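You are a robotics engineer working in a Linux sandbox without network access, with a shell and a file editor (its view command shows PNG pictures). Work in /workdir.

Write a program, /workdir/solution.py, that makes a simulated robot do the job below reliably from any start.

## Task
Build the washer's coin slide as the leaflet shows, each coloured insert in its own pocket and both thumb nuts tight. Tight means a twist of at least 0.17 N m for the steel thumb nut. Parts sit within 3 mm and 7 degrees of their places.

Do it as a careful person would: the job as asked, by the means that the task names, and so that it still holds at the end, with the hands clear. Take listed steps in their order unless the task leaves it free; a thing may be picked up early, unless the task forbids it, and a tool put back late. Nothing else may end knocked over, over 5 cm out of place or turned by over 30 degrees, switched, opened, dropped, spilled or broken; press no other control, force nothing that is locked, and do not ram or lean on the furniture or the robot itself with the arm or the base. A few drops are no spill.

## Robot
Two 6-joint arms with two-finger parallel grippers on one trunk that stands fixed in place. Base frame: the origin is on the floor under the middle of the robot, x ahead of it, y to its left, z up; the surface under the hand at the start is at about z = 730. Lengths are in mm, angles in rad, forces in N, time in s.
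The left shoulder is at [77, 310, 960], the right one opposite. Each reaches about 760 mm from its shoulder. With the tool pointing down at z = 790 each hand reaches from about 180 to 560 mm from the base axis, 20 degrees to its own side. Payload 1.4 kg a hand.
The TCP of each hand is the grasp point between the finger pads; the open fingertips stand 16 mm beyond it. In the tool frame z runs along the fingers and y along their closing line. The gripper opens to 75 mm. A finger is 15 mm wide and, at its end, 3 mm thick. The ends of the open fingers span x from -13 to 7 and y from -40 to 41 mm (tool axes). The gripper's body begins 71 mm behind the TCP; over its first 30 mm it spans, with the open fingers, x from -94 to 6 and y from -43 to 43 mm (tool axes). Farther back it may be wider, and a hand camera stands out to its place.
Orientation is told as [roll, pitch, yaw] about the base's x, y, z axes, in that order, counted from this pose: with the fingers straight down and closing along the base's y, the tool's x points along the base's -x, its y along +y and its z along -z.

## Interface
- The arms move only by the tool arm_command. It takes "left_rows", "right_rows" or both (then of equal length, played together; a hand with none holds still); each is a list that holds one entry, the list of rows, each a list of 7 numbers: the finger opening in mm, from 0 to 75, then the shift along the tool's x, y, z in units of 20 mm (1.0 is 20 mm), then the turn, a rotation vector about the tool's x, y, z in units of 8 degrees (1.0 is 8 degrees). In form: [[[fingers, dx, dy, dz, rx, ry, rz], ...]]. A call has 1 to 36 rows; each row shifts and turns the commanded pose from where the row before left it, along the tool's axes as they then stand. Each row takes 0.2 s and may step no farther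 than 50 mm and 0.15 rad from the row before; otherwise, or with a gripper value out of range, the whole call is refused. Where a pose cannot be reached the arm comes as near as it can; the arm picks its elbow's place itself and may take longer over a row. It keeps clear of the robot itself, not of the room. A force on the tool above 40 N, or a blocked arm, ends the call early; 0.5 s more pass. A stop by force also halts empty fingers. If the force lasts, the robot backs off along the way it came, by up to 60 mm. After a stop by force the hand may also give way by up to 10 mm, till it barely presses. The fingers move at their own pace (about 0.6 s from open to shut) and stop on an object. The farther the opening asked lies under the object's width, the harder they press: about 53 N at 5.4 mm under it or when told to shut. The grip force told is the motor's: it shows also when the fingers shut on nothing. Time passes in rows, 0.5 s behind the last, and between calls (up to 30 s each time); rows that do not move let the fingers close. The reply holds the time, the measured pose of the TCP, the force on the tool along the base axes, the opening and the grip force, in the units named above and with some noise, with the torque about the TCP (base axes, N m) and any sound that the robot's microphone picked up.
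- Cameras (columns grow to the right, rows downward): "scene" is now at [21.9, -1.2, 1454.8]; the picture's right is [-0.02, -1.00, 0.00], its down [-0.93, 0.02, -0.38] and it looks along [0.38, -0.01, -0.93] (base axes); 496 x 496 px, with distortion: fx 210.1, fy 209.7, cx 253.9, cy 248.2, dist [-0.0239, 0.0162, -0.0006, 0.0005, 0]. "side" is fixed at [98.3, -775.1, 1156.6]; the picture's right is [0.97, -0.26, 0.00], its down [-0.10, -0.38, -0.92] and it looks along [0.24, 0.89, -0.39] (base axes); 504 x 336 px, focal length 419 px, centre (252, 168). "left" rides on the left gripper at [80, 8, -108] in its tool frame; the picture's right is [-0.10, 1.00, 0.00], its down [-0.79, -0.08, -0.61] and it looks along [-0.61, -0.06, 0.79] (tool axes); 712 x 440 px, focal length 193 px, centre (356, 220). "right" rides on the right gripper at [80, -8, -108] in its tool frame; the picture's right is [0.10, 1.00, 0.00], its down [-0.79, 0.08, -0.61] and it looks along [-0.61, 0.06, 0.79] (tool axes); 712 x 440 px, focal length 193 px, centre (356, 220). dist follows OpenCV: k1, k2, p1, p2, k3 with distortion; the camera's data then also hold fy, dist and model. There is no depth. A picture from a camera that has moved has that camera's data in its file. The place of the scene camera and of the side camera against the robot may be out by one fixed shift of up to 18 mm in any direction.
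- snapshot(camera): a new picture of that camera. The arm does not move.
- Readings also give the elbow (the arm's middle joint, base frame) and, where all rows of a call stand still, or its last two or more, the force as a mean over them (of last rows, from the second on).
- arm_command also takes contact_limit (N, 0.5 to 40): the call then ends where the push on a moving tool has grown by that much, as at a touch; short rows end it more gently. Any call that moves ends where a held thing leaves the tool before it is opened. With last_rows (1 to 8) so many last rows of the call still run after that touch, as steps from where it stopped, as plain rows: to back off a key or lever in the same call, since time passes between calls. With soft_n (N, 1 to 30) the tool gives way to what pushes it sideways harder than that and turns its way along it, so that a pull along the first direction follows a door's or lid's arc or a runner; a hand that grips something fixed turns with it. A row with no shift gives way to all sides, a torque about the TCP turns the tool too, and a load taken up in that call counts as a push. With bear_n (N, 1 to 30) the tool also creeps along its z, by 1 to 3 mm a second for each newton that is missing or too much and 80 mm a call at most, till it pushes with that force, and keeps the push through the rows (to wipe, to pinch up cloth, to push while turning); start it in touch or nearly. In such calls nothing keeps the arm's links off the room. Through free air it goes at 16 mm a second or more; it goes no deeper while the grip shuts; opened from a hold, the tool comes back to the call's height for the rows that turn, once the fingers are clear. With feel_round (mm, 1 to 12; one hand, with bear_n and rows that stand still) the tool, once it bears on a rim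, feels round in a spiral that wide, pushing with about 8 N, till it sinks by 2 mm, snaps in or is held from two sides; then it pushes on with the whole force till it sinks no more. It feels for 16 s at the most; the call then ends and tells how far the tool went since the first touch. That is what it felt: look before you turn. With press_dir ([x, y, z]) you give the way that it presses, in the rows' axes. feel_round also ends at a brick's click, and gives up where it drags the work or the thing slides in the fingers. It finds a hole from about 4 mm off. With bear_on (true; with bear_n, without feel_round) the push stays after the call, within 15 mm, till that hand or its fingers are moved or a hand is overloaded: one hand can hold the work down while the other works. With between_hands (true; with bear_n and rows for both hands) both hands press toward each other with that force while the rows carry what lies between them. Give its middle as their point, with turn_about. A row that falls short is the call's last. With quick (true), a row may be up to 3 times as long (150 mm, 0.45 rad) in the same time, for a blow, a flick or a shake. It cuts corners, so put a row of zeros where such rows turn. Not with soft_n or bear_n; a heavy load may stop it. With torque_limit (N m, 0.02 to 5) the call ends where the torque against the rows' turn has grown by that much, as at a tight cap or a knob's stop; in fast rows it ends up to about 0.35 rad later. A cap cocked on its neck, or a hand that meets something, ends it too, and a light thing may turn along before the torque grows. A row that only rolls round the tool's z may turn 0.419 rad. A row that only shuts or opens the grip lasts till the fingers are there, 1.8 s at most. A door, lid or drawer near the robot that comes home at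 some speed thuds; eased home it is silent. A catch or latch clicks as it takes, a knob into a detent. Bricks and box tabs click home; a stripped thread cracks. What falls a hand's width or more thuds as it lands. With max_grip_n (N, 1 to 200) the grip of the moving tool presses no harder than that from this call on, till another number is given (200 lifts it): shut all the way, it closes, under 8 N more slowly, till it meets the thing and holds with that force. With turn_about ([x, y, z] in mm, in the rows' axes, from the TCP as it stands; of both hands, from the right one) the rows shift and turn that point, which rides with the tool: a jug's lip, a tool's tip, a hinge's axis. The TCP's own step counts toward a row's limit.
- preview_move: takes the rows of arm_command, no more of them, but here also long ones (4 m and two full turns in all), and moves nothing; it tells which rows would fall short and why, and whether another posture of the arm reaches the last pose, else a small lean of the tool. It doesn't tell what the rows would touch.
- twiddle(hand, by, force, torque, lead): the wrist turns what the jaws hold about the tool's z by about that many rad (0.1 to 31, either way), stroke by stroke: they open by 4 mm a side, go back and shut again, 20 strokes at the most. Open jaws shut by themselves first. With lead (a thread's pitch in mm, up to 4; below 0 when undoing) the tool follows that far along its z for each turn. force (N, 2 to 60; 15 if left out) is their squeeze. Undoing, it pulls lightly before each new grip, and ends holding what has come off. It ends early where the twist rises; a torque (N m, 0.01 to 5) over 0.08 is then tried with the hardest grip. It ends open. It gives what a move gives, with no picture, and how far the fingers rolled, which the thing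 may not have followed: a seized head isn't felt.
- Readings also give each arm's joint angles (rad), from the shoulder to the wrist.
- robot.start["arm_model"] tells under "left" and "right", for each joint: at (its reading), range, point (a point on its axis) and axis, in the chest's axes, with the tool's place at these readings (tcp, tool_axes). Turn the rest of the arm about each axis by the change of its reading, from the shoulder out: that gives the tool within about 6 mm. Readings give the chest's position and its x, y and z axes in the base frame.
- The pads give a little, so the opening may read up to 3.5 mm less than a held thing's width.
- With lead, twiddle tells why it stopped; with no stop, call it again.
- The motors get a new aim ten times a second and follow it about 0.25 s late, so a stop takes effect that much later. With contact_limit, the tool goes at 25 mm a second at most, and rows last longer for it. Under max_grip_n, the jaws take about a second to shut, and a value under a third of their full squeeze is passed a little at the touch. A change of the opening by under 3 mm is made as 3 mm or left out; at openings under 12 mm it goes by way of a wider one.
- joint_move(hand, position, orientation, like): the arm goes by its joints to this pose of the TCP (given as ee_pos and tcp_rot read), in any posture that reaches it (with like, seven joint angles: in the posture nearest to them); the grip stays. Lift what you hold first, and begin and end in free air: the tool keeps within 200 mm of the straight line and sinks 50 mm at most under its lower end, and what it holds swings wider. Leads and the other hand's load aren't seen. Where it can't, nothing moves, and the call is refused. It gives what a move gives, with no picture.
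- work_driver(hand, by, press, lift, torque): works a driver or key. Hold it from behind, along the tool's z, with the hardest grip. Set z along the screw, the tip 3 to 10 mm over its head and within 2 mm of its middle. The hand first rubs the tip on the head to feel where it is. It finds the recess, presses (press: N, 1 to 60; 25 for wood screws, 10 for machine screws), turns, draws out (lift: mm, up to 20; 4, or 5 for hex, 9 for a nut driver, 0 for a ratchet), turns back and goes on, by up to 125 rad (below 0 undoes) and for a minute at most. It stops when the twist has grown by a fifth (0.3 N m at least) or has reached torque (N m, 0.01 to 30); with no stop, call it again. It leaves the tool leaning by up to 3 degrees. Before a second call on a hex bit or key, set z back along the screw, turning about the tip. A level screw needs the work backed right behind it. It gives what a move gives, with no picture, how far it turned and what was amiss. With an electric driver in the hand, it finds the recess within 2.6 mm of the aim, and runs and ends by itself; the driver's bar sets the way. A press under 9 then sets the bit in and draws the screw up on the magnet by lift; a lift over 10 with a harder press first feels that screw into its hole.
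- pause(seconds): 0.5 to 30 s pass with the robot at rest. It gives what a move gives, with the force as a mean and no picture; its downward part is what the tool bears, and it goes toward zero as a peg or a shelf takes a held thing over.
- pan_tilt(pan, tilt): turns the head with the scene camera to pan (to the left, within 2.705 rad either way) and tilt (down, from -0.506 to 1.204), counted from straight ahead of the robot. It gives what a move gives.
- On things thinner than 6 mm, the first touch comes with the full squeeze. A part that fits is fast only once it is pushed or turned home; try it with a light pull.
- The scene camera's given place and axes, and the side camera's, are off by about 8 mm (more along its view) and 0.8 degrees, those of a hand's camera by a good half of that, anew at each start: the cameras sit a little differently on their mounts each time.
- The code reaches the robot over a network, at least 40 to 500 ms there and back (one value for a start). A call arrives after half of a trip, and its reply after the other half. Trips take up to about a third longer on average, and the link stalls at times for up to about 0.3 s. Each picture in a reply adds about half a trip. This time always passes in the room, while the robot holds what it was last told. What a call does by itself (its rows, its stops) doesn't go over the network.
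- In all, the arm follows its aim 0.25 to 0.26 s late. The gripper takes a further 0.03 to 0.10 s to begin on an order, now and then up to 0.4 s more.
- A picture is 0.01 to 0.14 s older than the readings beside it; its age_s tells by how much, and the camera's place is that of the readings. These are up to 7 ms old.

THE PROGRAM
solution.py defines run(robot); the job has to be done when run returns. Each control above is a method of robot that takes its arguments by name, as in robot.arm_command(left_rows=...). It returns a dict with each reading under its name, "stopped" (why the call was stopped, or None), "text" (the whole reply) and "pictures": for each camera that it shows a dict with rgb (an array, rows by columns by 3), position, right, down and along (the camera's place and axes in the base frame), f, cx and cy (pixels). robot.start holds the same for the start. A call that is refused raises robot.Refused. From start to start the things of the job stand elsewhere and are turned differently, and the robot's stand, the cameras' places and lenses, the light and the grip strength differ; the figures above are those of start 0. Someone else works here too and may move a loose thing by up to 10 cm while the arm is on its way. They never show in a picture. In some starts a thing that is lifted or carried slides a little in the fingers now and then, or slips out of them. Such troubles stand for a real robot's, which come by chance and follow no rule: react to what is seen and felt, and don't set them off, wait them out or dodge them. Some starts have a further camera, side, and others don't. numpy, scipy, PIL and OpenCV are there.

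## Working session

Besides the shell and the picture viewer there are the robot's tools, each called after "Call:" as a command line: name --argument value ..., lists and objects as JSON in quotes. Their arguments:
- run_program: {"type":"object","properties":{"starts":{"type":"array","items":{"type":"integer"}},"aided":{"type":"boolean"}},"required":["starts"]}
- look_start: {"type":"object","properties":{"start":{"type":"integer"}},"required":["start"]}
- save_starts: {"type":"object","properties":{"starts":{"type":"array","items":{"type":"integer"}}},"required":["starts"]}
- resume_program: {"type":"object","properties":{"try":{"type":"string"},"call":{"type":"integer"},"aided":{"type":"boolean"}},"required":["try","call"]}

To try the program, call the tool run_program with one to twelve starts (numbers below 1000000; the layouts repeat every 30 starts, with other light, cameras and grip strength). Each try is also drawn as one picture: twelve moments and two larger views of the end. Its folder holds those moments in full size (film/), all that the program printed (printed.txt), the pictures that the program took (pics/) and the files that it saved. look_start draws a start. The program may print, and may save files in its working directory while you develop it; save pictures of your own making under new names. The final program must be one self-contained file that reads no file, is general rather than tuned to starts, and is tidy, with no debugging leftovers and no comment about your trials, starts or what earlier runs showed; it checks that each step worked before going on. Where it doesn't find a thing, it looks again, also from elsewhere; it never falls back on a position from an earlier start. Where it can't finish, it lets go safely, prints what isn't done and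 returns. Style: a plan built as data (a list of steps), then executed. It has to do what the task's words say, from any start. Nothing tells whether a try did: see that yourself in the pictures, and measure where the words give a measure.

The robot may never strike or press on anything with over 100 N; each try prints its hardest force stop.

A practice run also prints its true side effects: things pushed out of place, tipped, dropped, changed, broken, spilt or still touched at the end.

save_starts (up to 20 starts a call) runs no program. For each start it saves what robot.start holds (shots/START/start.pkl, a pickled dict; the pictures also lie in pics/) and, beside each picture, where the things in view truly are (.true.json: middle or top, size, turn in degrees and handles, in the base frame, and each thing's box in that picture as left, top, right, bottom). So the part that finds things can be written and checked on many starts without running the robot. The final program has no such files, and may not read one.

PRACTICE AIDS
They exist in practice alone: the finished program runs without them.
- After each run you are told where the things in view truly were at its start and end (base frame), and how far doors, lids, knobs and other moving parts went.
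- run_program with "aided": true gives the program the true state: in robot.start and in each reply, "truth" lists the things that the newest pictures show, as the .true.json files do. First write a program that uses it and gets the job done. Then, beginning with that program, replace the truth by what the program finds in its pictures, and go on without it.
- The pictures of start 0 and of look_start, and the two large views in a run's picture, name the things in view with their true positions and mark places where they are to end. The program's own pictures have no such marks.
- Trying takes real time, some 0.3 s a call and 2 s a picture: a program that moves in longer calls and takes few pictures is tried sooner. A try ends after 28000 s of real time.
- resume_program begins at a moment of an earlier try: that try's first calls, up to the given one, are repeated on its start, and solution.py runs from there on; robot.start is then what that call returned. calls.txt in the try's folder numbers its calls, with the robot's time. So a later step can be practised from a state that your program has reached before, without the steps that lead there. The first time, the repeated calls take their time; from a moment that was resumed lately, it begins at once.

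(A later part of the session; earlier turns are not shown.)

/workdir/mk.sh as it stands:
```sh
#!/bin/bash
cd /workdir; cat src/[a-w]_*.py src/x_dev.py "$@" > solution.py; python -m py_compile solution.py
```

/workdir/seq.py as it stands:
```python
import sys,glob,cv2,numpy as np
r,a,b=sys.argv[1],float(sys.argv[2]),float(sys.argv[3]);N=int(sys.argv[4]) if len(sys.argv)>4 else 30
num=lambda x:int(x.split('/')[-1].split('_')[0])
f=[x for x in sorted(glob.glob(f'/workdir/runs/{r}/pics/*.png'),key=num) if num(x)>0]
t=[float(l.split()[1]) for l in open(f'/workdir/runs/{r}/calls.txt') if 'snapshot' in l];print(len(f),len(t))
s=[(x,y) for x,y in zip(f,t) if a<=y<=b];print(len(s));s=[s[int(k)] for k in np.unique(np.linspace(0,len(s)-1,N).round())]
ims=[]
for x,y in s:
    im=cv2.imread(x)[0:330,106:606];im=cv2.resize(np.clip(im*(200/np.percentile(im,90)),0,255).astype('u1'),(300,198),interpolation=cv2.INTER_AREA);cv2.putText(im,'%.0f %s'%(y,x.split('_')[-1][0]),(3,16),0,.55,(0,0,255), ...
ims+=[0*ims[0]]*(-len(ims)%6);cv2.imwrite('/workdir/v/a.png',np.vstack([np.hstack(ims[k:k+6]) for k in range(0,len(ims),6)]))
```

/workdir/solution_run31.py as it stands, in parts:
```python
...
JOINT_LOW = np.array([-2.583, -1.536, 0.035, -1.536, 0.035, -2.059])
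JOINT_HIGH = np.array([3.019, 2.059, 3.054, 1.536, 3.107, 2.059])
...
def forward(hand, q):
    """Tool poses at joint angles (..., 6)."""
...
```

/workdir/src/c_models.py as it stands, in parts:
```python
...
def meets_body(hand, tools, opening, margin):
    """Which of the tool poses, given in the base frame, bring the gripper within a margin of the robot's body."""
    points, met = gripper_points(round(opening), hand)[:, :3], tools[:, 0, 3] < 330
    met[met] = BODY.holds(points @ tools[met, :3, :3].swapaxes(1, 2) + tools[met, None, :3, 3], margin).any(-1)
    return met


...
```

View /workdir/v/a.png

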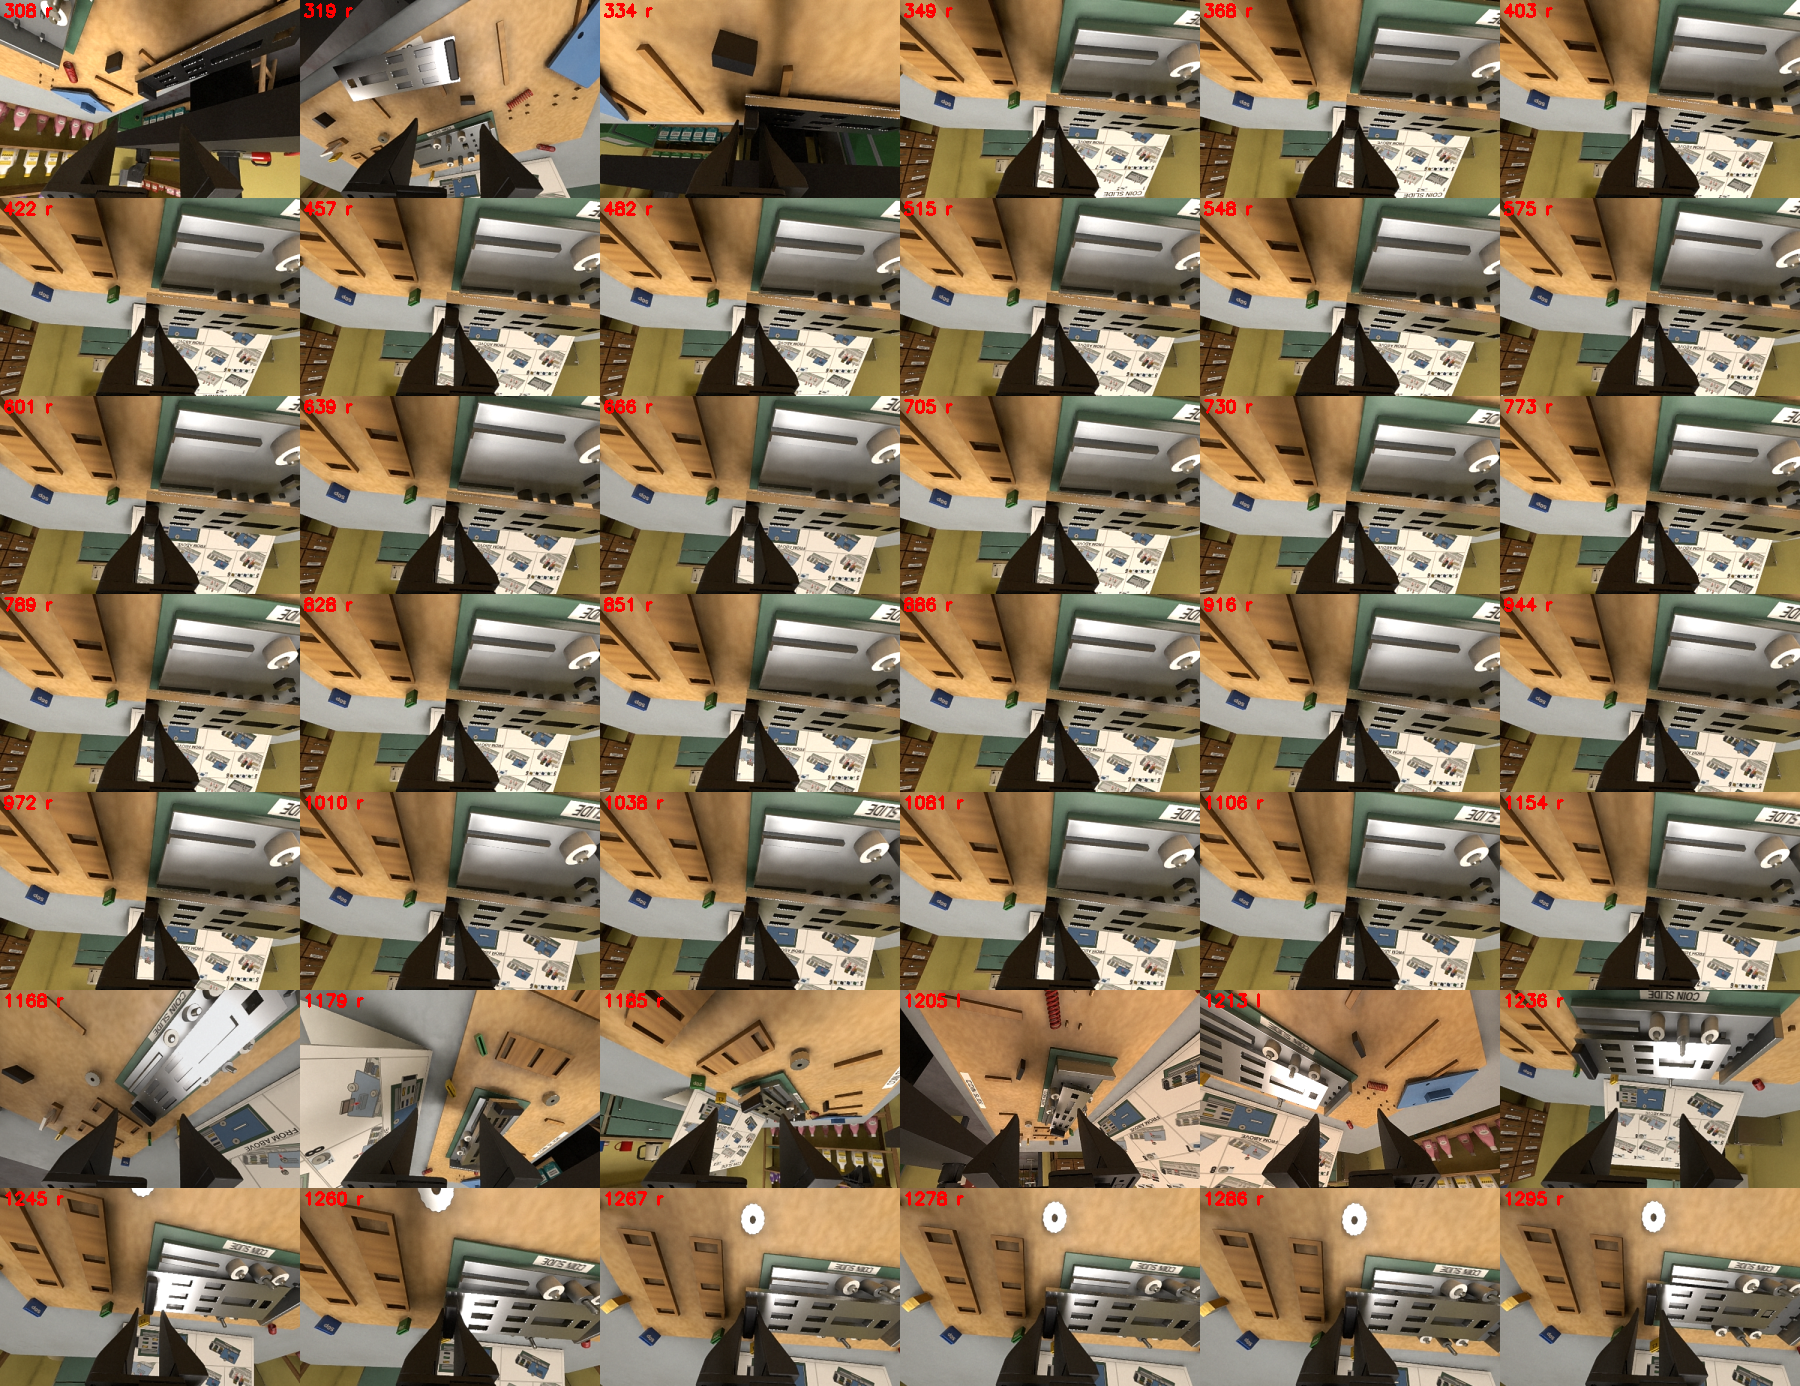

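```bash
cd /workdir; echo 'STEPS=list(range(5));TIGHTEN=False;CAP=3000;MAXMIS=3' > steps5.py; ./mk.sh exp_a.py steps5.py
python seq.py 032_start87 2018 2230 36
```

```text
368 368
35
```

View /workdir/v/a.png

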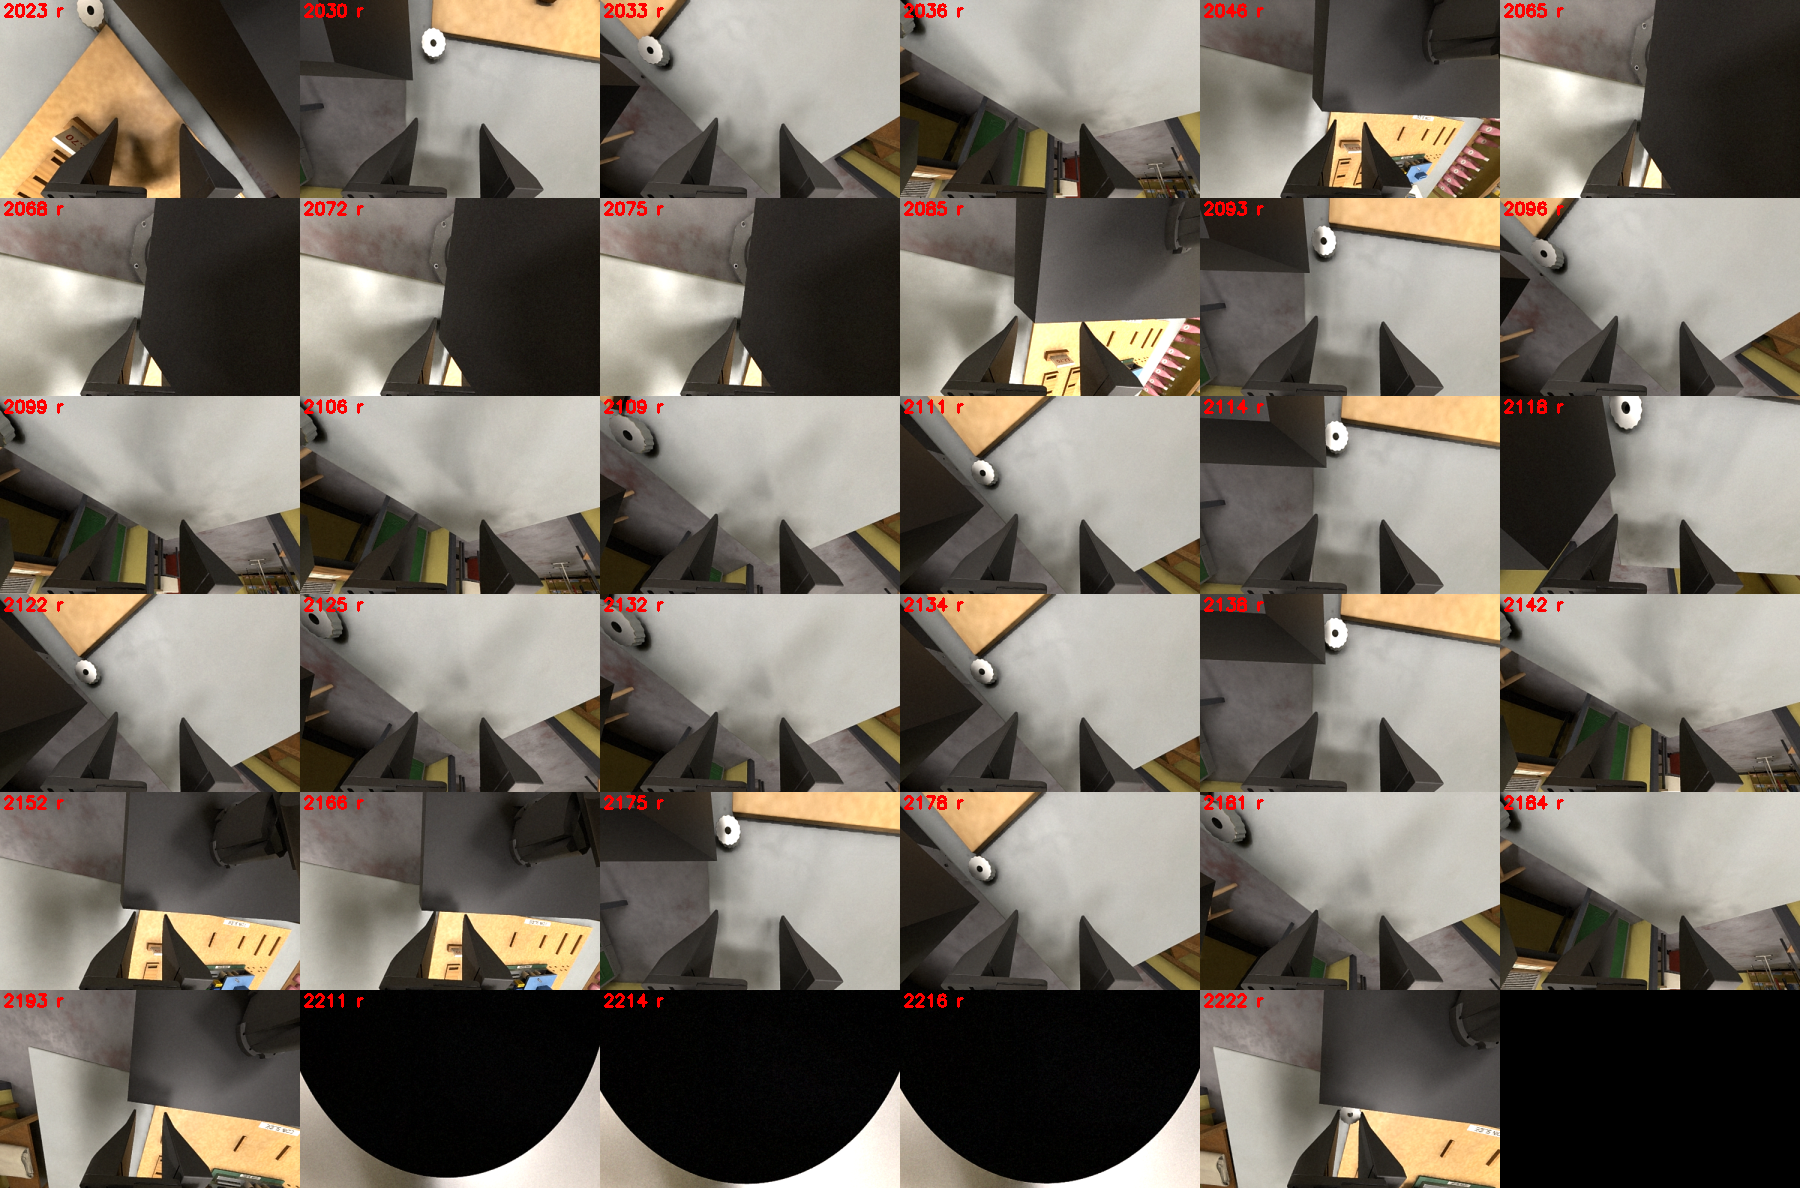

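Call:
run_program --starts '[87,89]' --aided true

```text
start 87: the program ran to its end; ended at 1041 s after 420 calls; force stops 0; side effects: none; picture: runs/033_start87/film.png
truly, at the start (base frame, mm): coin carrier middle [226.0, -57.0, 762.0], turned 73.0 degrees; guide roller middle [335.0, -88.0, 749.0], turned -74.0 degrees; guide roller middle [547.0, 227.0, 749.0], turned 174.0 degrees; guide roller middle [504.0, 208.0, 749.0], turned 48.0 degrees; guide roller middle [530.0, 63.0, 749.0], turned -147.0 degrees; return spring middle [372.0, 116.0, 748.0], turned -73.0 degrees; return spring middle [550.0, 162.0, 748.0], turned -132.0 degrees; ratchet bar middle [433.0, -411.0, 749.0], turned 114.0 degrees; yellow coin insert middle [310.0, -374.0, 753.0], turned 82.0 degrees; black blank insert middle [223.0, -264.0, 753.0], turned -6.0 degrees; blue coin insert middle [498.0, -390.0, 753.0], turned -160.0 degrees; green coin insert middle [494.0, -259.0, 753.0], turned 130.0 degrees; black blank insert middle [323.0, 28.0, 753.0], turned -115.0 degrees; yellow coin insert middle [524.0, -184.0, 753.0], turned -50.0 degrees; chute cover middle [320.0, 246.0, 756.0], turned -48.0 degrees; price plate middle [281.0, -328.0, 761.0], turned -95.0 degrees
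truly, at the end (base frame, mm): coin carrier middle [427.0, -89.0, 787.0], turned -91.0 degrees; guide roller middle [463.0, -80.0, 769.0], turned 86.0 degrees; guide roller middle [392.0, -13.0, 769.0], turned 139.0 degrees; guide roller middle [387.0, -73.0, 769.0], turned 20.0 degrees; guide roller middle [468.0, -19.0, 769.0], turned 175.0 degrees; return spring middle [372.0, 118.0, 748.0], turned -73.0 degrees; return spring middle [551.0, 164.0, 748.0], turned -132.0 degrees; ratchet bar middle [433.0, -415.0, 747.0], turned 116.0 degrees; yellow coin insert middle [311.0, -373.0, 753.0], turned 82.0 degrees; black blank insert middle [224.0, -262.0, 753.0], turned -6.0 degrees; blue coin insert middle [499.0, -388.0, 753.0], turned -161.0 degrees; green coin insert middle [495.0, -257.0, 753.0], turned 130.0 degrees; black blank insert middle [324.0, 29.0, 753.0], turned -115.0 degrees; yellow coin insert middle [525.0, -182.0, 753.0], turned -50.0 degrees; chute cover middle [321.0, 249.0, 755.0], turned -48.0 degrees; price plate middle [283.0, -326.0, 761.0], turned -95.0 degrees
 176 s: the guide roller is in place
 221 s: the guide roller is in place
 260 s: the guide roller is in place
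 296 s: the guide roller is in place
 974 s: the coin carrier slid too far in the fingers; trying again
STOP 393 arm_command None [('right hand out of reach, approached as far as the arm can', "row 1 (row 1: the arm can't take that pose from this posture; short by 0.0 mm and 0.105 rad)")]
Stopped: dev cap
Not done: coin carrier, ratchet bar, return spring, return spring, black insert, yellow insert, blue insert, green insert, yellow insert, black insert, chute cover, thumb nut, thumb nut, price plate
cpu 75 real 3475 mishaps ['390 MISHAP the coin carrier slid too far in the fingers']

start 89: the program ran to its end; ended at 523 s after 261 calls; force stops 0; side effects: none; picture: runs/033_start89/film.png
truly, at the start (base frame, mm): coin carrier middle [366.0, 131.0, 764.0], turned -53.0 degrees; guide roller middle [428.0, -74.0, 749.0], turned 73.0 degrees; guide roller middle [613.0, 207.0, 749.0], turned 25.0 degrees; guide roller middle [634.0, 398.0, 739.0], turned 1.0 degrees; guide roller middle [561.0, 365.0, 749.0], turned 39.0 degrees; return spring middle [557.0, 216.0, 748.0], turned -32.0 degrees; return spring middle [622.0, 125.0, 748.0], turned 88.0 degrees; ratchet bar middle [273.0, -145.0, 740.0], turned -86.0 degrees; yellow coin insert middle [642.0, -199.0, 734.0], turned -89.0 degrees; black blank insert middle [499.0, -179.0, 753.0], turned -6.0 degrees; blue coin insert middle [370.0, -260.0, 753.0], turned 36.0 degrees; green coin insert middle [439.0, -159.0, 753.0], turned -154.0 degrees; black blank insert middle [309.0, -2.0, 753.0], turned 26.0 degrees; yellow coin insert middle [380.0, -143.0, 753.0], turned -10.0 degrees; chute cover middle [404.0, 342.0, 759.0], turned -128.0 degrees; price plate middle [388.0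, -206.0, 761.0], turned -94.0 degrees
truly, at the end (base frame, mm): coin carrier middle [526.0, 18.0, 777.0], turned -94.0 degrees; guide roller middle [571.0, 101.0, 769.0], turned -1.0 degrees; guide roller middle [567.0, 42.0, 769.0], turned 83.0 degrees; guide roller middle [489.0, 47.0, 769.0], turned -170.0 degrees; guide roller middle [494.0, 107.0, 769.0], turned 9.0 degrees; return spring middle [557.0, 216.0, 748.0], turned -32.0 degrees; return spring middle [622.0, 125.0, 748.0], turned 88.0 degrees; ratchet bar middle [273.0, -145.0, 740.0], turned -86.0 degrees; yellow coin insert middle [642.0, -199.0, 734.0], turned -89.0 degrees; black blank insert middle [499.0, -179.0, 753.0], turned -6.0 degrees; blue coin insert middle [370.0, -260.0, 753.0], turned 36.0 degrees; green coin insert middle [439.0, -159.0, 753.0], turned -154.0 degrees; black blank insert middle [309.0, -2.0, 753.0], turned 26.0 degrees; yellow coin insert middle [380.0, -143.0, 753.0], turned -10.0 degrees; chute cover middle [404.0, 343.0, 759.0], turned -127.0 degrees; price plate middle [388.0, -206.0, 761.0], turned -94.0 degrees
 196 s: the guide roller is in place
 237 s: the guide roller is in place
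 279 s: the guide roller is in place
 422 s: the guide roller is in place
 492 s: the coin carrier is in place
Not done: ratchet bar, return spring, return spring, black insert, yellow insert, blue insert, green insert, yellow insert, black insert, chute cover, thumb nut, thumb nut, price plate
cpu 81 real 1004 mishaps []
```

```bash
cd /workdir; cp solution_run31.py solution.py; cmp solution.py runs/032_start74/solution.py && echo same-as-validated; k=$(grep -n "MOVE coin carrier" runs/033_start87/notes.txt | head -1 | cut -d: -f1); grep -E "found thumb" runs/033_start87/notes.txt; tail -n +$k runs/033_start87/notes.txt | grep -v " track " | cut -c1-150 | head -90
```

```text
same-as-validated
54 found thumb nut 0.44 [-91 -156 11] [-0.00 0.00 1.00]
54 found thumb nut 0.29 [-225 -367 2] [0.00 0.32 0.95]
161 MOVE coin carrier right [-199 -25 21] True True 1.72 13.20 [-0.48 -0.03 -0.88] [-0.61 0.00 -0.79]
164 refit coin carrier 0.52 [-1.07 0.03 -0.33] #71(0.66) T[0 -0 1.0] tilt9
164 over [-2.4 -2.1 0.4|-0.3 0.5 -0.6]
167 refit coin carrier 0.56 [0.59 0.05 -0.05] #72(0.64) T[-0 -0 1.1] tilt9
167 at [0.2 1.6 -1.5|0.1 -0.1 -0.1]
168 width 13.90 13.20 49.40
169 closed 0.57 [0.21 0.03 -0.60] [-0.00 -0.00 -0.00] #73(0.67) T[0 -0 0.9] tilt9
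170 lifted [-1.1 1.0 0.4|0.2 -0.0 0.1]
173 hold 0.54 #74(0.62) T[-1 1 1.2] tilt3
173 arrive [-11.9 -3.3 -5.1|-1.5 2.0 1.6]
175 hold 0.59 #75(0.56) T[-1 1 0.9] tilt5
175 hover [-14.6 -9.1 -17.2|-2.7 3.3 0.4]
179 hold 0.53 #76(0.52) T[-1 1 1.5] tilt5
179 SLID [0.1 0.0 0.5|0.2 -0.1 -0.1]
179 hover [-15.9 -9.9 -16.8|-3.0 3.4 0.5]
183 hold 0.45 #77(0.52) T[-2 1 1.1] tilt5
183 hover [-16.4 -9.9 -15.6|-2.9 3.2 0.5]
187 hold 0.52 #78(0.52) T[0 1 0.9] tilt5
187 SLID [-1.5 0.0 1.9|0.7 -0.5 -0.0]
187 hover [-15.5 -10.3 -17.3|-3.5 3.4 0.5]
191 hold 0.54 #79(0.51) T[0 1 1.2] tilt5
191 hover [-17.4 -11.1 -16.9|-3.4 3.4 0.3]
196 hold 0.51 #80(0.51) T[0 1 0.8] tilt7
196 SLID [-2.0 -0.2 3.8|1.2 -0.3 -0.3]
196 down [21.2 13.5 20.5|4.6 -3.6 -0.6] [-0.26 -0.15 0.00] [0.00 0.00 0.00]
198 hold 0.55 #81(0.59) T[-0 1 0.5] tilt5
198 SLID [2.4 0.3 -3.6|-1.0 -0.7 0.4]
198 hover [-24.1 -16.2 -17.8|-3.2 4.1 -0.3]
202 hold 0.58 #82(0.52) T[-0 2 1.1] tilt3
202 hover [-20.8 -12.8 -19.2|-1.9 2.2 -0.0]
206 hold 0.58 #83(0.54) T[-0 1 0.3] tilt2
206 hover [-22.5 -14.1 -19.9|-1.5 1.1 -0.1]
211 hold 0.52 #84(0.53) T[1 1 -0.3] tilt5
211 SLID [-0.2 0.0 -0.5|-0.2 -0.1 0.1]
211 hover [-22.5 -13.1 -19.5|-1.7 3.8 0.0]
215 hold 0.60 #85(0.54) T[-0 1 0.9] tilt4
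215 hover [-23.0 -13.4 -19.1|-1.2 2.7 0.1]
220 hold 0.57 #86(0.61) T[-1 1 0.5] tilt9
220 SLID [0.1 0.0 1.4|0.5 -0.7 -0.0]
220 down [28.0 14.9 20.9|4.0 -7.9 -0.3] [-2.50 -2.50 -0.00] [0.00 0.00 0.00]
222 hold 0.55 #87(0.61) T[-1 1 0.7] tilt6
222 SLID [1.1 0.1 -1.8|-0.7 -0.1 0.0]
222 hover [-22.6 -12.3 -17.6|-2.2 6.0 0.4]
227 hold 0.57 #88(0.60) T[-0 1 1.1] tilt4
227 hover [-21.4 -12.1 -18.1|-2.2 3.7 0.2]
231 hold 0.57 #89(0.61) T[-1 1 0.8] tilt3
231 hover [-21.3 -11.8 -18.1|-1.6 2.6 0.3]
235 hold 0.45 #90(0.53) T[-1 1 2.1] tilt3
235 hover [-23.4 -12.8 -17.7|-1.1 1.5 0.3]
240 hold 0.54 #91(0.61) T[-1 1 1.4] tilt4
240 hover [-22.7 -12.4 -17.5|-2.0 3.2 0.3]
245 hold 0.45 #92(0.53) T[-2 2 1.4] tilt5
245 SLID [-1.3 -0.2 5.0|1.2 -1.6 -0.6]
245 down [22.7 10.5 20.8|2.3 -2.5 -1.1] [-2.50 -2.50 -0.00] [0.00 0.00 0.00]
247 hold 0.50 #93(0.59) T[-2 2 1.3] tilt5
247 hover [-24.3 -12.1 -17.1|-2.2 2.2 1.0]
251 hold 0.49 #94(0.62) T[-0 1 0.8] tilt4
251 hover [-23.9 -12.6 -18.9|-2.1 1.2 0.9]
256 hold 0.49 #95(0.54) T[0 2 0.8] tilt5
256 SLID [0.9 0.1 -3.5|-0.8 -0.4 0.5]
256 hover [-26.9 -14.4 -18.5|-2.5 4.7 0.0]
260 hold 0.53 #96(0.54) T[-1 1 1.2] tilt4
260 hover [-25.3 -13.6 -18.9|-1.9 3.0 0.3]
264 hold 0.56 #97(0.62) T[-1 1 1.2] tilt3
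264 hover [-25.6 -13.7 -18.8|-2.1 0.7 0.3]
270 hold 0.51 #98(0.52) T[-0 2 0.7] tilt7
270 SLID [-1.6 -0.3 4.0|1.1 -1.1 -0.4]
270 down [24.0 11.0 19.6|4.4 -4.7 -0.9] [-2.50 -2.50 -0.00] [1.05 0.76 0.00]
272 hold 0.55 #99(0.63) T[-0 2 0.5] tilt6
272 SLID [0.9 0.1 -1.8|-0.2 0.4 0.3]
272 hover [-25.7 -12.9 -17.8|-2.9 4.8 0.4]
276 hold 0.46 #100(0.54) T[0 2 0.4] tilt5
276 SLID [-0.2 0.0 -0.5|-0.2 0.0 0.1]
276 hover [-25.2 -13.0 -18.9|-2.6 4.2 0.3]
280 hold 0.52 #101(0.55) T[0 1 0.5] tilt4
280 hover [-25.9 -13.1 -18.8|-2.2 3.2 0.3]
284 hold 0.56 #102(0.55) T[1 2 0.3] tilt4
284 hover [-26.1 -13.7 -18.9|-2.4 2.1 0.2]
288 hold 0.55 #103(0.55) T[1 2 1.0] tilt3
288 hover [-26.7 -14.7 -19.0|-1.6 1.3 0.2]
294 hold 0.46 #104(0.54) T[-1 2 1.6] tilt8
294 SLID [-0.2 -0.2 3.4|0.8 -2.4 -0.4]
294 down [25.0 16.3 19.8|3.6 -6.6 -0.5] [-2.50 -2.50 -0.00] [-0.40 1.24 0.00]
296 hold 0.54 #105(0.63) T[0 2 0.8] tilt7
296 SLID [0.9 0.1 -2.9|-0.7 0.3 0.5]
296 hover [-27.2 -19.5 -17.5|-3.4 5.4 -0.2]
301 hold 0.53 #106(0.61) T[-0 1 0.8] tilt5
301 SLID [1.1 0.2 -2.0|-0.9 -0.5 0.1]
301 hover [-24.6 -16.4 -17.5|-2.8 4.7 -0.3]
305 hold 0.54 #107(0.56) T[-1 2 1.3] tilt5
```

```bash
cd /workdir; grep -n -B12 -A22 "^def meets_body" src/c_models.py | cut -d- -f2- | cut -c1-130; cat > t90.py <<'E'
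from lib import *
d=pickle.load(open('runs/033_start87/log.pkl','rb'));np.set_printoptions(precision=3)
print('offsets',d['models'][1]['offsets'],JOINT_LOW,JOINT_HIGH)
t0=d['calls'][169][1]['t'];t1=d['calls'][203][1]['t']
for m in d['moves']:
    if t0<=m['t']<=t1:
        c=m['cs'][-1];print(m['t'],len(m['cs']),'cmd',c,'q',m['q'],'c-q',c-m['q'],[bool(meets_body('right',forward('right',c)[None],14,x)[0]) for x in (0,11)])
for k in (172,174,178,182,195): print(k,d['calls'][k-1][1].get('right_wrist_force'),d['calls'][k-1][1].get('right_ft_torque'),d['calls'][k-1][1].get('right_ee_pos'))
E
export OMP_NUM_THREADS=1 OPENBLAS_NUM_THREADS=1; python t90.py
```

```text
        i, j = cells(placed)
        return (self.levels[np.minimum(own + wider, 2), i, j] + HEIGHT_MARGINS[own] - placed[..., 2]).max(-1)


def body_shape():
    """The robot's own deck, mast and shoulders, in the base frame."""
    shape = copy.deepcopy(DECK).box(-160, 60, -70, 70, 700, 1400, edges=())
    for y in (-300, 300):
        shape.box(-20, 95, y - 60, y + 60, DECK_TOP, 940, edges=()).box(-20, 118, y - 65, y + 65, 940, 1000, edges=())
    return shape


158:def meets_body(hand, tools, opening, margin):
    """Which of the tool poses, given in the base frame, bring the gripper within a margin of the robot's body."""
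    points, met = gripper_points(round(opening), hand)[:, :3], tools[:, 0, 3] < 330
    met[met] = BODY.holds(points @ tools[met, :3, :3].swapaxes(1, 2) + tools[met, None, :3, 3], margin).any(-1)
    return met


DECK = Shape(50.0).box(-160, 155, -445, 445, 790, DECK_TOP, edges=())
BODY = body_shape()
LEAFLET_OUTLINE = np.array([[0, -210, 0], [0, 210, 0], [148.5, 210, 257], [148.5, -210, 257]])
LEAFLET = Shape(50.0).solid(raised(rectangle(-9, 170, -213, 213), TABLE_Z),
                            raised(rectangle(148, 170, -213, 213), 262), ())
offsets [ 0.004  0.006  0.014  0.07  -0.004 -0.045] [-2.583 -1.536  0.035 -1.536  0.035 -2.059] [3.019 2.059 3.054 1.536 3.107 2.059]
337.1 8 cmd [ 0.964  0.544  1.676  0.959  1.064 -1.88 ] q [ 0.972  0.587  1.695  0.922  1.074 -1.882] c-q [-0.008 -0.043 -0.019  0.037 -0.01   0.002] [False, False]
346.3 38 cmd [ 0.368  0.138  2.386 -0.13   1.84   0.451] q [ 0.376  0.135  2.383 -0.092  1.848  0.444] c-q [-0.008  0.002  0.002 -0.038 -0.008  0.007] [False, False]
348.5 7 cmd [ 0.389  0.196  2.418 -0.219  1.814  0.428] q [ 0.377  0.176  2.411 -0.193  1.827  0.432] c-q [ 0.012  0.019  0.008 -0.026 -0.013 -0.005] [False, False]
351.9 12 cmd [ 0.378  0.207  2.401 -0.18   1.837  0.42 ] q [ 0.377  0.181  2.41  -0.193  1.828  0.432] c-q [ 0.001  0.026 -0.009  0.013  0.008 -0.013] [False, False]
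354.8 12 cmd [ 0.378  0.213  2.4   -0.172  1.84   0.413] q [ 0.377  0.185  2.41  -0.199  1.828  0.431] c-q [ 0.001  0.028 -0.01   0.027  0.013 -0.018] [False, False]
357.8 12 cmd [ 0.378  0.217  2.4   -0.166  1.845  0.407] q [ 0.377  0.186  2.41  -0.2    1.828  0.431] c-q [ 0.001  0.031 -0.011  0.034  0.017 -0.024] [False, False]
361.2 12 cmd [ 0.378  0.226  2.4   -0.159  1.85   0.396] q [ 0.377  0.191  2.409 -0.2    1.829  0.431] c-q [ 0.001  0.035 -0.008  0.042  0.021 -0.035] [False, False]
364.2 12 cmd [ 0.378  0.229  2.398 -0.15   1.854  0.396] q [ 0.377  0.192  2.409 -0.202  1.829  0.431] c-q [ 0.001  0.037 -0.01   0.052  0.025 -0.035] [False, False]
367.1 12 cmd [ 0.378  0.196  2.398 -0.146  1.858  0.396] q [ 0.377  0.191  2.407 -0.198  1.828  0.43 ] c-q [ 0.001  0.006 -0.008  0.052  0.029 -0.034] [False, False]
370.6 12 cmd [ 0.378  0.23   2.396 -0.145  1.86   0.395] q [ 0.377  0.196  2.402 -0.195  1.828  0.43 ] c-q [ 0.001  0.034 -0.005  0.05   0.031 -0.034] [False, False]
373.5 12 cmd [ 0.378  0.2    2.391 -0.136  1.86   0.395] q [ 0.377  0.196  2.396 -0.186  1.829  0.43 ] c-q [ 0.001  0.004 -0.005  0.05   0.031 -0.034] [False, False]
376.5 12 cmd [ 0.378  0.2    2.386 -0.127  1.86   0.395] q [ 0.377  0.195  2.395 -0.184  1.828  0.429] c-q [ 0.001  0.005 -0.009  0.057  0.032 -0.034] [False, False]
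380.1 13 cmd [ 0.378  0.241  2.385 -0.137  1.863  0.391] q [ 0.377  0.203  2.393 -0.193  1.827  0.428] c-q [ 0.001  0.038 -0.008  0.056  0.036 -0.036] [False, False]
383.3 13 cmd [ 0.378  0.208  2.383 -0.131  1.863  0.391] q [ 0.377  0.201  2.391 -0.188  1.827  0.426] c-q [ 0.001  0.006 -0.007  0.057  0.037 -0.034] [False, False]
386.4 13 cmd [ 0.378  0.242  2.38  -0.13   1.863  0.391] q [ 0.377  0.206  2.387 -0.187  1.828  0.426] c-q [ 0.001  0.036 -0.007  0.057  0.035 -0.035] [False, False]
390.0 13 cmd [ 0.378  0.246  2.377 -0.126  1.862  0.392] q [ 0.377  0.21   2.381 -0.184  1.827  0.426] c-q [ 0.001  0.036 -0.004  0.058  0.035 -0.033] [False, False]
393.2 13 cmd [ 0.378  0.215  2.371 -0.113  1.862  0.392] q [ 0.377  0.208  2.377 -0.176  1.827  0.426] c-q [ 0.001  0.006 -0.006  0.064  0.035 -0.034] [False, False]
396.6 14 cmd [ 0.378  0.248  2.367 -0.11   1.862  0.392] q [ 0.377  0.212  2.375 -0.176  1.826  0.426] c-q [ 0.001  0.037 -0.008  0.066  0.036 -0.034] [False, False]
402.9 29 cmd [ 0.378  0.287  2.366 -0.13   1.862  0.391] q [ 0.377  0.241  2.364 -0.197  1.824  0.425] c-q [ 0.001  0.046  0.002  0.067  0.038 -0.034] [False, False]
407.1 16 cmd [ 0.378  0.203  2.354 -0.089  1.865  0.377] q [ 0.377  0.217  2.353 -0.158  1.824  0.417] c-q [ 0.001 -0.014  0.001  0.069  0.041 -0.04 ] [False, False]
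411.1 16 cmd [ 0.378  0.184  2.343 -0.046  1.867  0.389] q [ 0.377  0.201  2.343 -0.106  1.832  0.418] c-q [ 0.001 -0.016  0.     0.061  0.035 -0.029] [False, False]
414.5 14 cmd [ 0.378  0.246  2.333 -0.033  1.867  0.39 ] q [ 0.377  0.209  2.333 -0.097  1.831  0.418] c-q [ 0.001  0.037 -0.     0.064  0.036 -0.029] [False, False]
417.9 14 cmd [ 0.378  0.25   2.323 -0.018  1.867  0.389] q [ 0.377  0.213  2.321 -0.081  1.831  0.418] c-q [ 0.001  0.036  0.002  0.063  0.036 -0.029] [False, False]
421.7 14 cmd [ 0.378  0.257  2.311 -0.002  1.866  0.39 ] q [ 0.377  0.22   2.31  -0.071  1.83   0.418] c-q [ 0.001  0.037  0.001  0.069  0.036 -0.028] [False, False]
425.2 15 cmd [0.378 0.261 2.3   0.014 1.866 0.39 ] q [ 0.377  0.227  2.296 -0.058  1.829  0.418] c-q [ 0.001  0.034  0.005  0.071  0.036 -0.028] [False, False]
172 [-0.8, -0.7, -1.9] [-0.19, -0.03, -0.01] [417.8, -189.3, 850.5]
174 [-1.2, -0.2, 2.7] [0.09, 0.0, -0.08] [421.0, -181.7, 839.3]
178 [-4.9, -3.2, 3.7] [0.55, -0.12, 0.12] [422.1, -183.1, 837.2]
182 [-1.4, -1.0, 0.9] [0.5, -0.15, 0.03] [423.0, -183.8, 837.0]
195 [-6.3, -4.1, 6.9] [0.82, -0.08, 0.27] [431.3, -179.4, 830.9]
```

```bash
cd /workdir; python seq.py 031_start80 735 1033 6; mv v/a.png v/s1.png; python seq.py 031_start80 2080 2213 6; mv v/a.png v/s2.png; python seq.py 032_start89 390 597 6; mv v/a.png v/s3.png; python seq.py 032_start62 925 968 6; mv v/a.png v/s4.png; python seq.py 031_start85 490 625 6; mv v/a.png v/s5.png; python - <<'E'
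import cv2,numpy as np
cv2.imwrite('/workdir/v/a.png',np.vstack([cv2.imread(f'/workdir/v/s{k}.png') for k in range(1,6)]))
E
cat > t91.py <<'E'
import glob,re,numpy as np,collections
A=collections.defaultdict(list)
for r in sorted(glob.glob('runs/02[6-9]_*')+glob.glob('runs/030_*')+glob.glob('runs/033_*')):
    try: L=open(r+'/notes.txt').readlines()
    except Exception: continue
    for l in L:
        w=l.split()
        if len(w)<2 or not w[0].isdigit(): continue
        m=[float(x) for x in re.findall(r'-?\d+\.\d+',l)]
        if w[1]=='MOVE': kind=w[3];final='True True' in l;first=False
        elif w[1]=='arrive' and final: a=m;first=True
        elif w[1]=='hover' and first: A[kind].append((np.hypot(*a[:2]),a[2],np.hypot(*m[:2]),m[2]));first=False
        elif w[1]=='down' and final and m[2]>6 and '033' not in r: print(r[5:],kind,l.strip()[:60])
for k,v in A.items():
    v=np.array(v);print(k,len(v),'arrive lateral',np.percentile(v[:,0],[50,90,100]).round(1),'z',np.percentile(v[:,1],[0,50,100]).round(1),'first hover lateral',np.percentile(v[:,2],[50,90,100]).round(1),'z',np.percentile(v[:,3],[0,50,100]).round(1))
E
python t91.py
```

```text
453 453
67
453 453
43
331 331
17
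306 306
8
320 320
26
026_start16 roller 122 down [0.4 0.0 8.2|-0.2 -0.6 0.2]
026_start16 spring 316 down [-1.7 0.0 8.5|-0.6 -0.2 -0.0]
026_start16 insert 371 down [-0.8 -0.6 7.5|-0.3 0.1 0.2]
026_start16 insert 398 down [1.0 -0.1 7.7|-0.2 -0.5 -0.3]
026_start16 insert 474 down [0.7 -0.7 6.4|0.2 -0.5 -0.2]
026_start18 roller 73 down [-0.2 0.4 7.0|0.1 -0.6 0.0]
026_start18 roller 145 down [0.2 0.0 8.1|-0.4 -0.5 0.1]
026_start18 carrier 188 down [0.2 0.2 6.9|0.3 -0.7 -0.2]
026_start18 spring 343 down [-0.9 0.6 8.4|-0.4 -0.3 -0.3]
026_start18 spring 370 down [1.2 -0.7 8.0|-0.2 -1.0 0.3]
026_start18 insert 410 down [0.4 -0.3 6.1|1.8 -4.0 -0.4]
026_start18 insert 496 down [-0.2 0.2 6.7|0.1 -0.9 -0.0]
026_start18 insert 519 down [0.2 0.9 6.7|0.5 -0.2 -0.1]
026_start18 nut 742 down [-0.8 0.2 6.1|0.3 -0.4 -0.4]
026_start28 roller 129 down [-0.1 0.2 6.6|-0.0 -0.8 0.1]
026_start28 roller 155 down [-0.1 0.5 6.8|-0.2 -0.5 0.1]
026_start28 carrier 276 down [1.1 -1.8 8.8|-0.9 -0.7 -0.0]
026_start28 bar 311 down [-0.5 -0.7 7.0|0.1 0.4 0.2]
026_start28 spring 354 down [-0.3 -0.5 7.7|0.1 -2.1 0.4]
026_start28 spring 385 down [2.0 -0.5 6.8|-0.3 -1.0 0.0]
026_start28 insert 484 down [0.7 0.7 7.6|0.3 -0.6 -0.3]
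026_start28 insert 508 down [0.2 0.7 9.1|0.5 -0.8 0.2]
026_start28 insert 535 down [0.8 -0.2 8.8|-0.2 -1.0 0.1]
026_start28 insert 588 down [-0.4 -0.1 8.0|0.3 0.5 0.6]
026_start28 cover 636 down [0.1 -0.1 7.6|-0.5 -1.0 -0.2]
026_start28 plate 823 down [-0.7 0.3 6.7|-0.0 -1.7 0.4]
026_start9 roller 107 down [-0.1 0.1 6.6|-0.6 -0.9 0.0]
026_start9 roller 191 down [-0.1 0.6 6.9|0.1 -0.1 -0.1]
026_start9 bar 379 down [0.6 0.3 9.0|-0.0 -0.3 -0.1]
026_start9 spring 400 down [1.5 -0.5 8.0|-0.5 -0.8 -0.1]
026_start9 spring 427 down [2.5 -0.3 7.7|0.0 -1.4 -0.1]
028_start60 spring 313 down [0.1 0.3 8.8|0.2 0.5 0.2] [-0.28 0.10 0.00]
028_start60 spring 336 down [1.7 -0.3 8.4|0.4 1.3 0.4] [-0.34 -0.06 -0.00]
028_start60 spring 359 down [1.8 -0.8 8.5|0.4 1.7 0.3] [-1.09 0.06 -0.00]
028_start60 spring 382 down [0.9 -0.7 8.3|0.5 2.1 0.1] [-1.90 0.43 -0.00]
028_start60 spring 405 down [0.2 -0.1 8.4|0.9 3.0 0.3] [-2.32 0.74 -0.00]
028_start60 spring 428 down [0.6 0.2 8.9|-0.3 -0.7 0.1] [-1.89 1.31 -0.00]
028_start60 spring 451 down [0.2 1.3 8.8|0.3 -0.2 0.4] [-2.67 1.75 -0.00]
028_start60 spring 474 down [-0.3 0.1 8.9|-0.2 0.1 0.8] [-3.26 0.66 -0.00]
028_start60 spring 497 down [-0.4 -0.3 8.9|-0.3 0.1 0.2] [-2.60 0.12 -0.00]
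028_start60 spring 520 down [0.3 0.4 9.0|-0.1 -0.1 -0.1] [-1.54 1.14 -0.00]
028_start60 spring 543 down [0.4 0.9 9.0|-0.1 -0.0 0.6] [-2.55 1.83 -0.00]
028_start60 spring 566 down [-0.5 0.1 9.3|-0.9 0.5 0.4] [-3.50 0.52 -0.00]
roller 92 arrive lateral [2.3 5.2 7. ] z [-6.4 -0.2  9.9] first hover lateral [1.5 2.8 4.7] z [-5.6 -1.6  4.8]
carrier 23 arrive lateral [ 5.   8.4 13. ] z [-5.1  7.4 16.1] first hover lateral [ 2.6  3.8 17.2] z [-17.2   2.9   8.5]
bar 19 arrive lateral [3.4 5.9 7.6] z [0.4 5.1 9. ] first hover lateral [3.  4.7 5.6] z [0.2 3.3 5. ]
spring 42 arrive lateral [2.1 4.7 7. ] z [-9.3 -0.3  5.1] first hover lateral [1.5 3.9 7.9] z [-9.4 -0.8  4.6]
insert 114 arrive lateral [ 3.1  5.1 10.7] z [-6.4  0.7  7.9] first hover lateral [1.5 2.8 4.3] z [-5.7 -1.2  3. ]
cover 22 arrive lateral [3.5 6.9 8.9] z [0.7 5.  8.1] first hover lateral [1.3 2.  3.3] z [-3.3  2.4  6.3]
nut 36 arrive lateral [2.2 4.5 4.8] z [-2.9  1.2  6.3] first hover lateral [1.2 2.8 3.9] z [-3.6  0.   4.6]
plate 24 arrive lateral [2.8 5.2 6.9] z [-8.2  1.2  9.4] first hover lateral [1.5 3.3 9.1] z [-4.7 -0.6  4.4]
```

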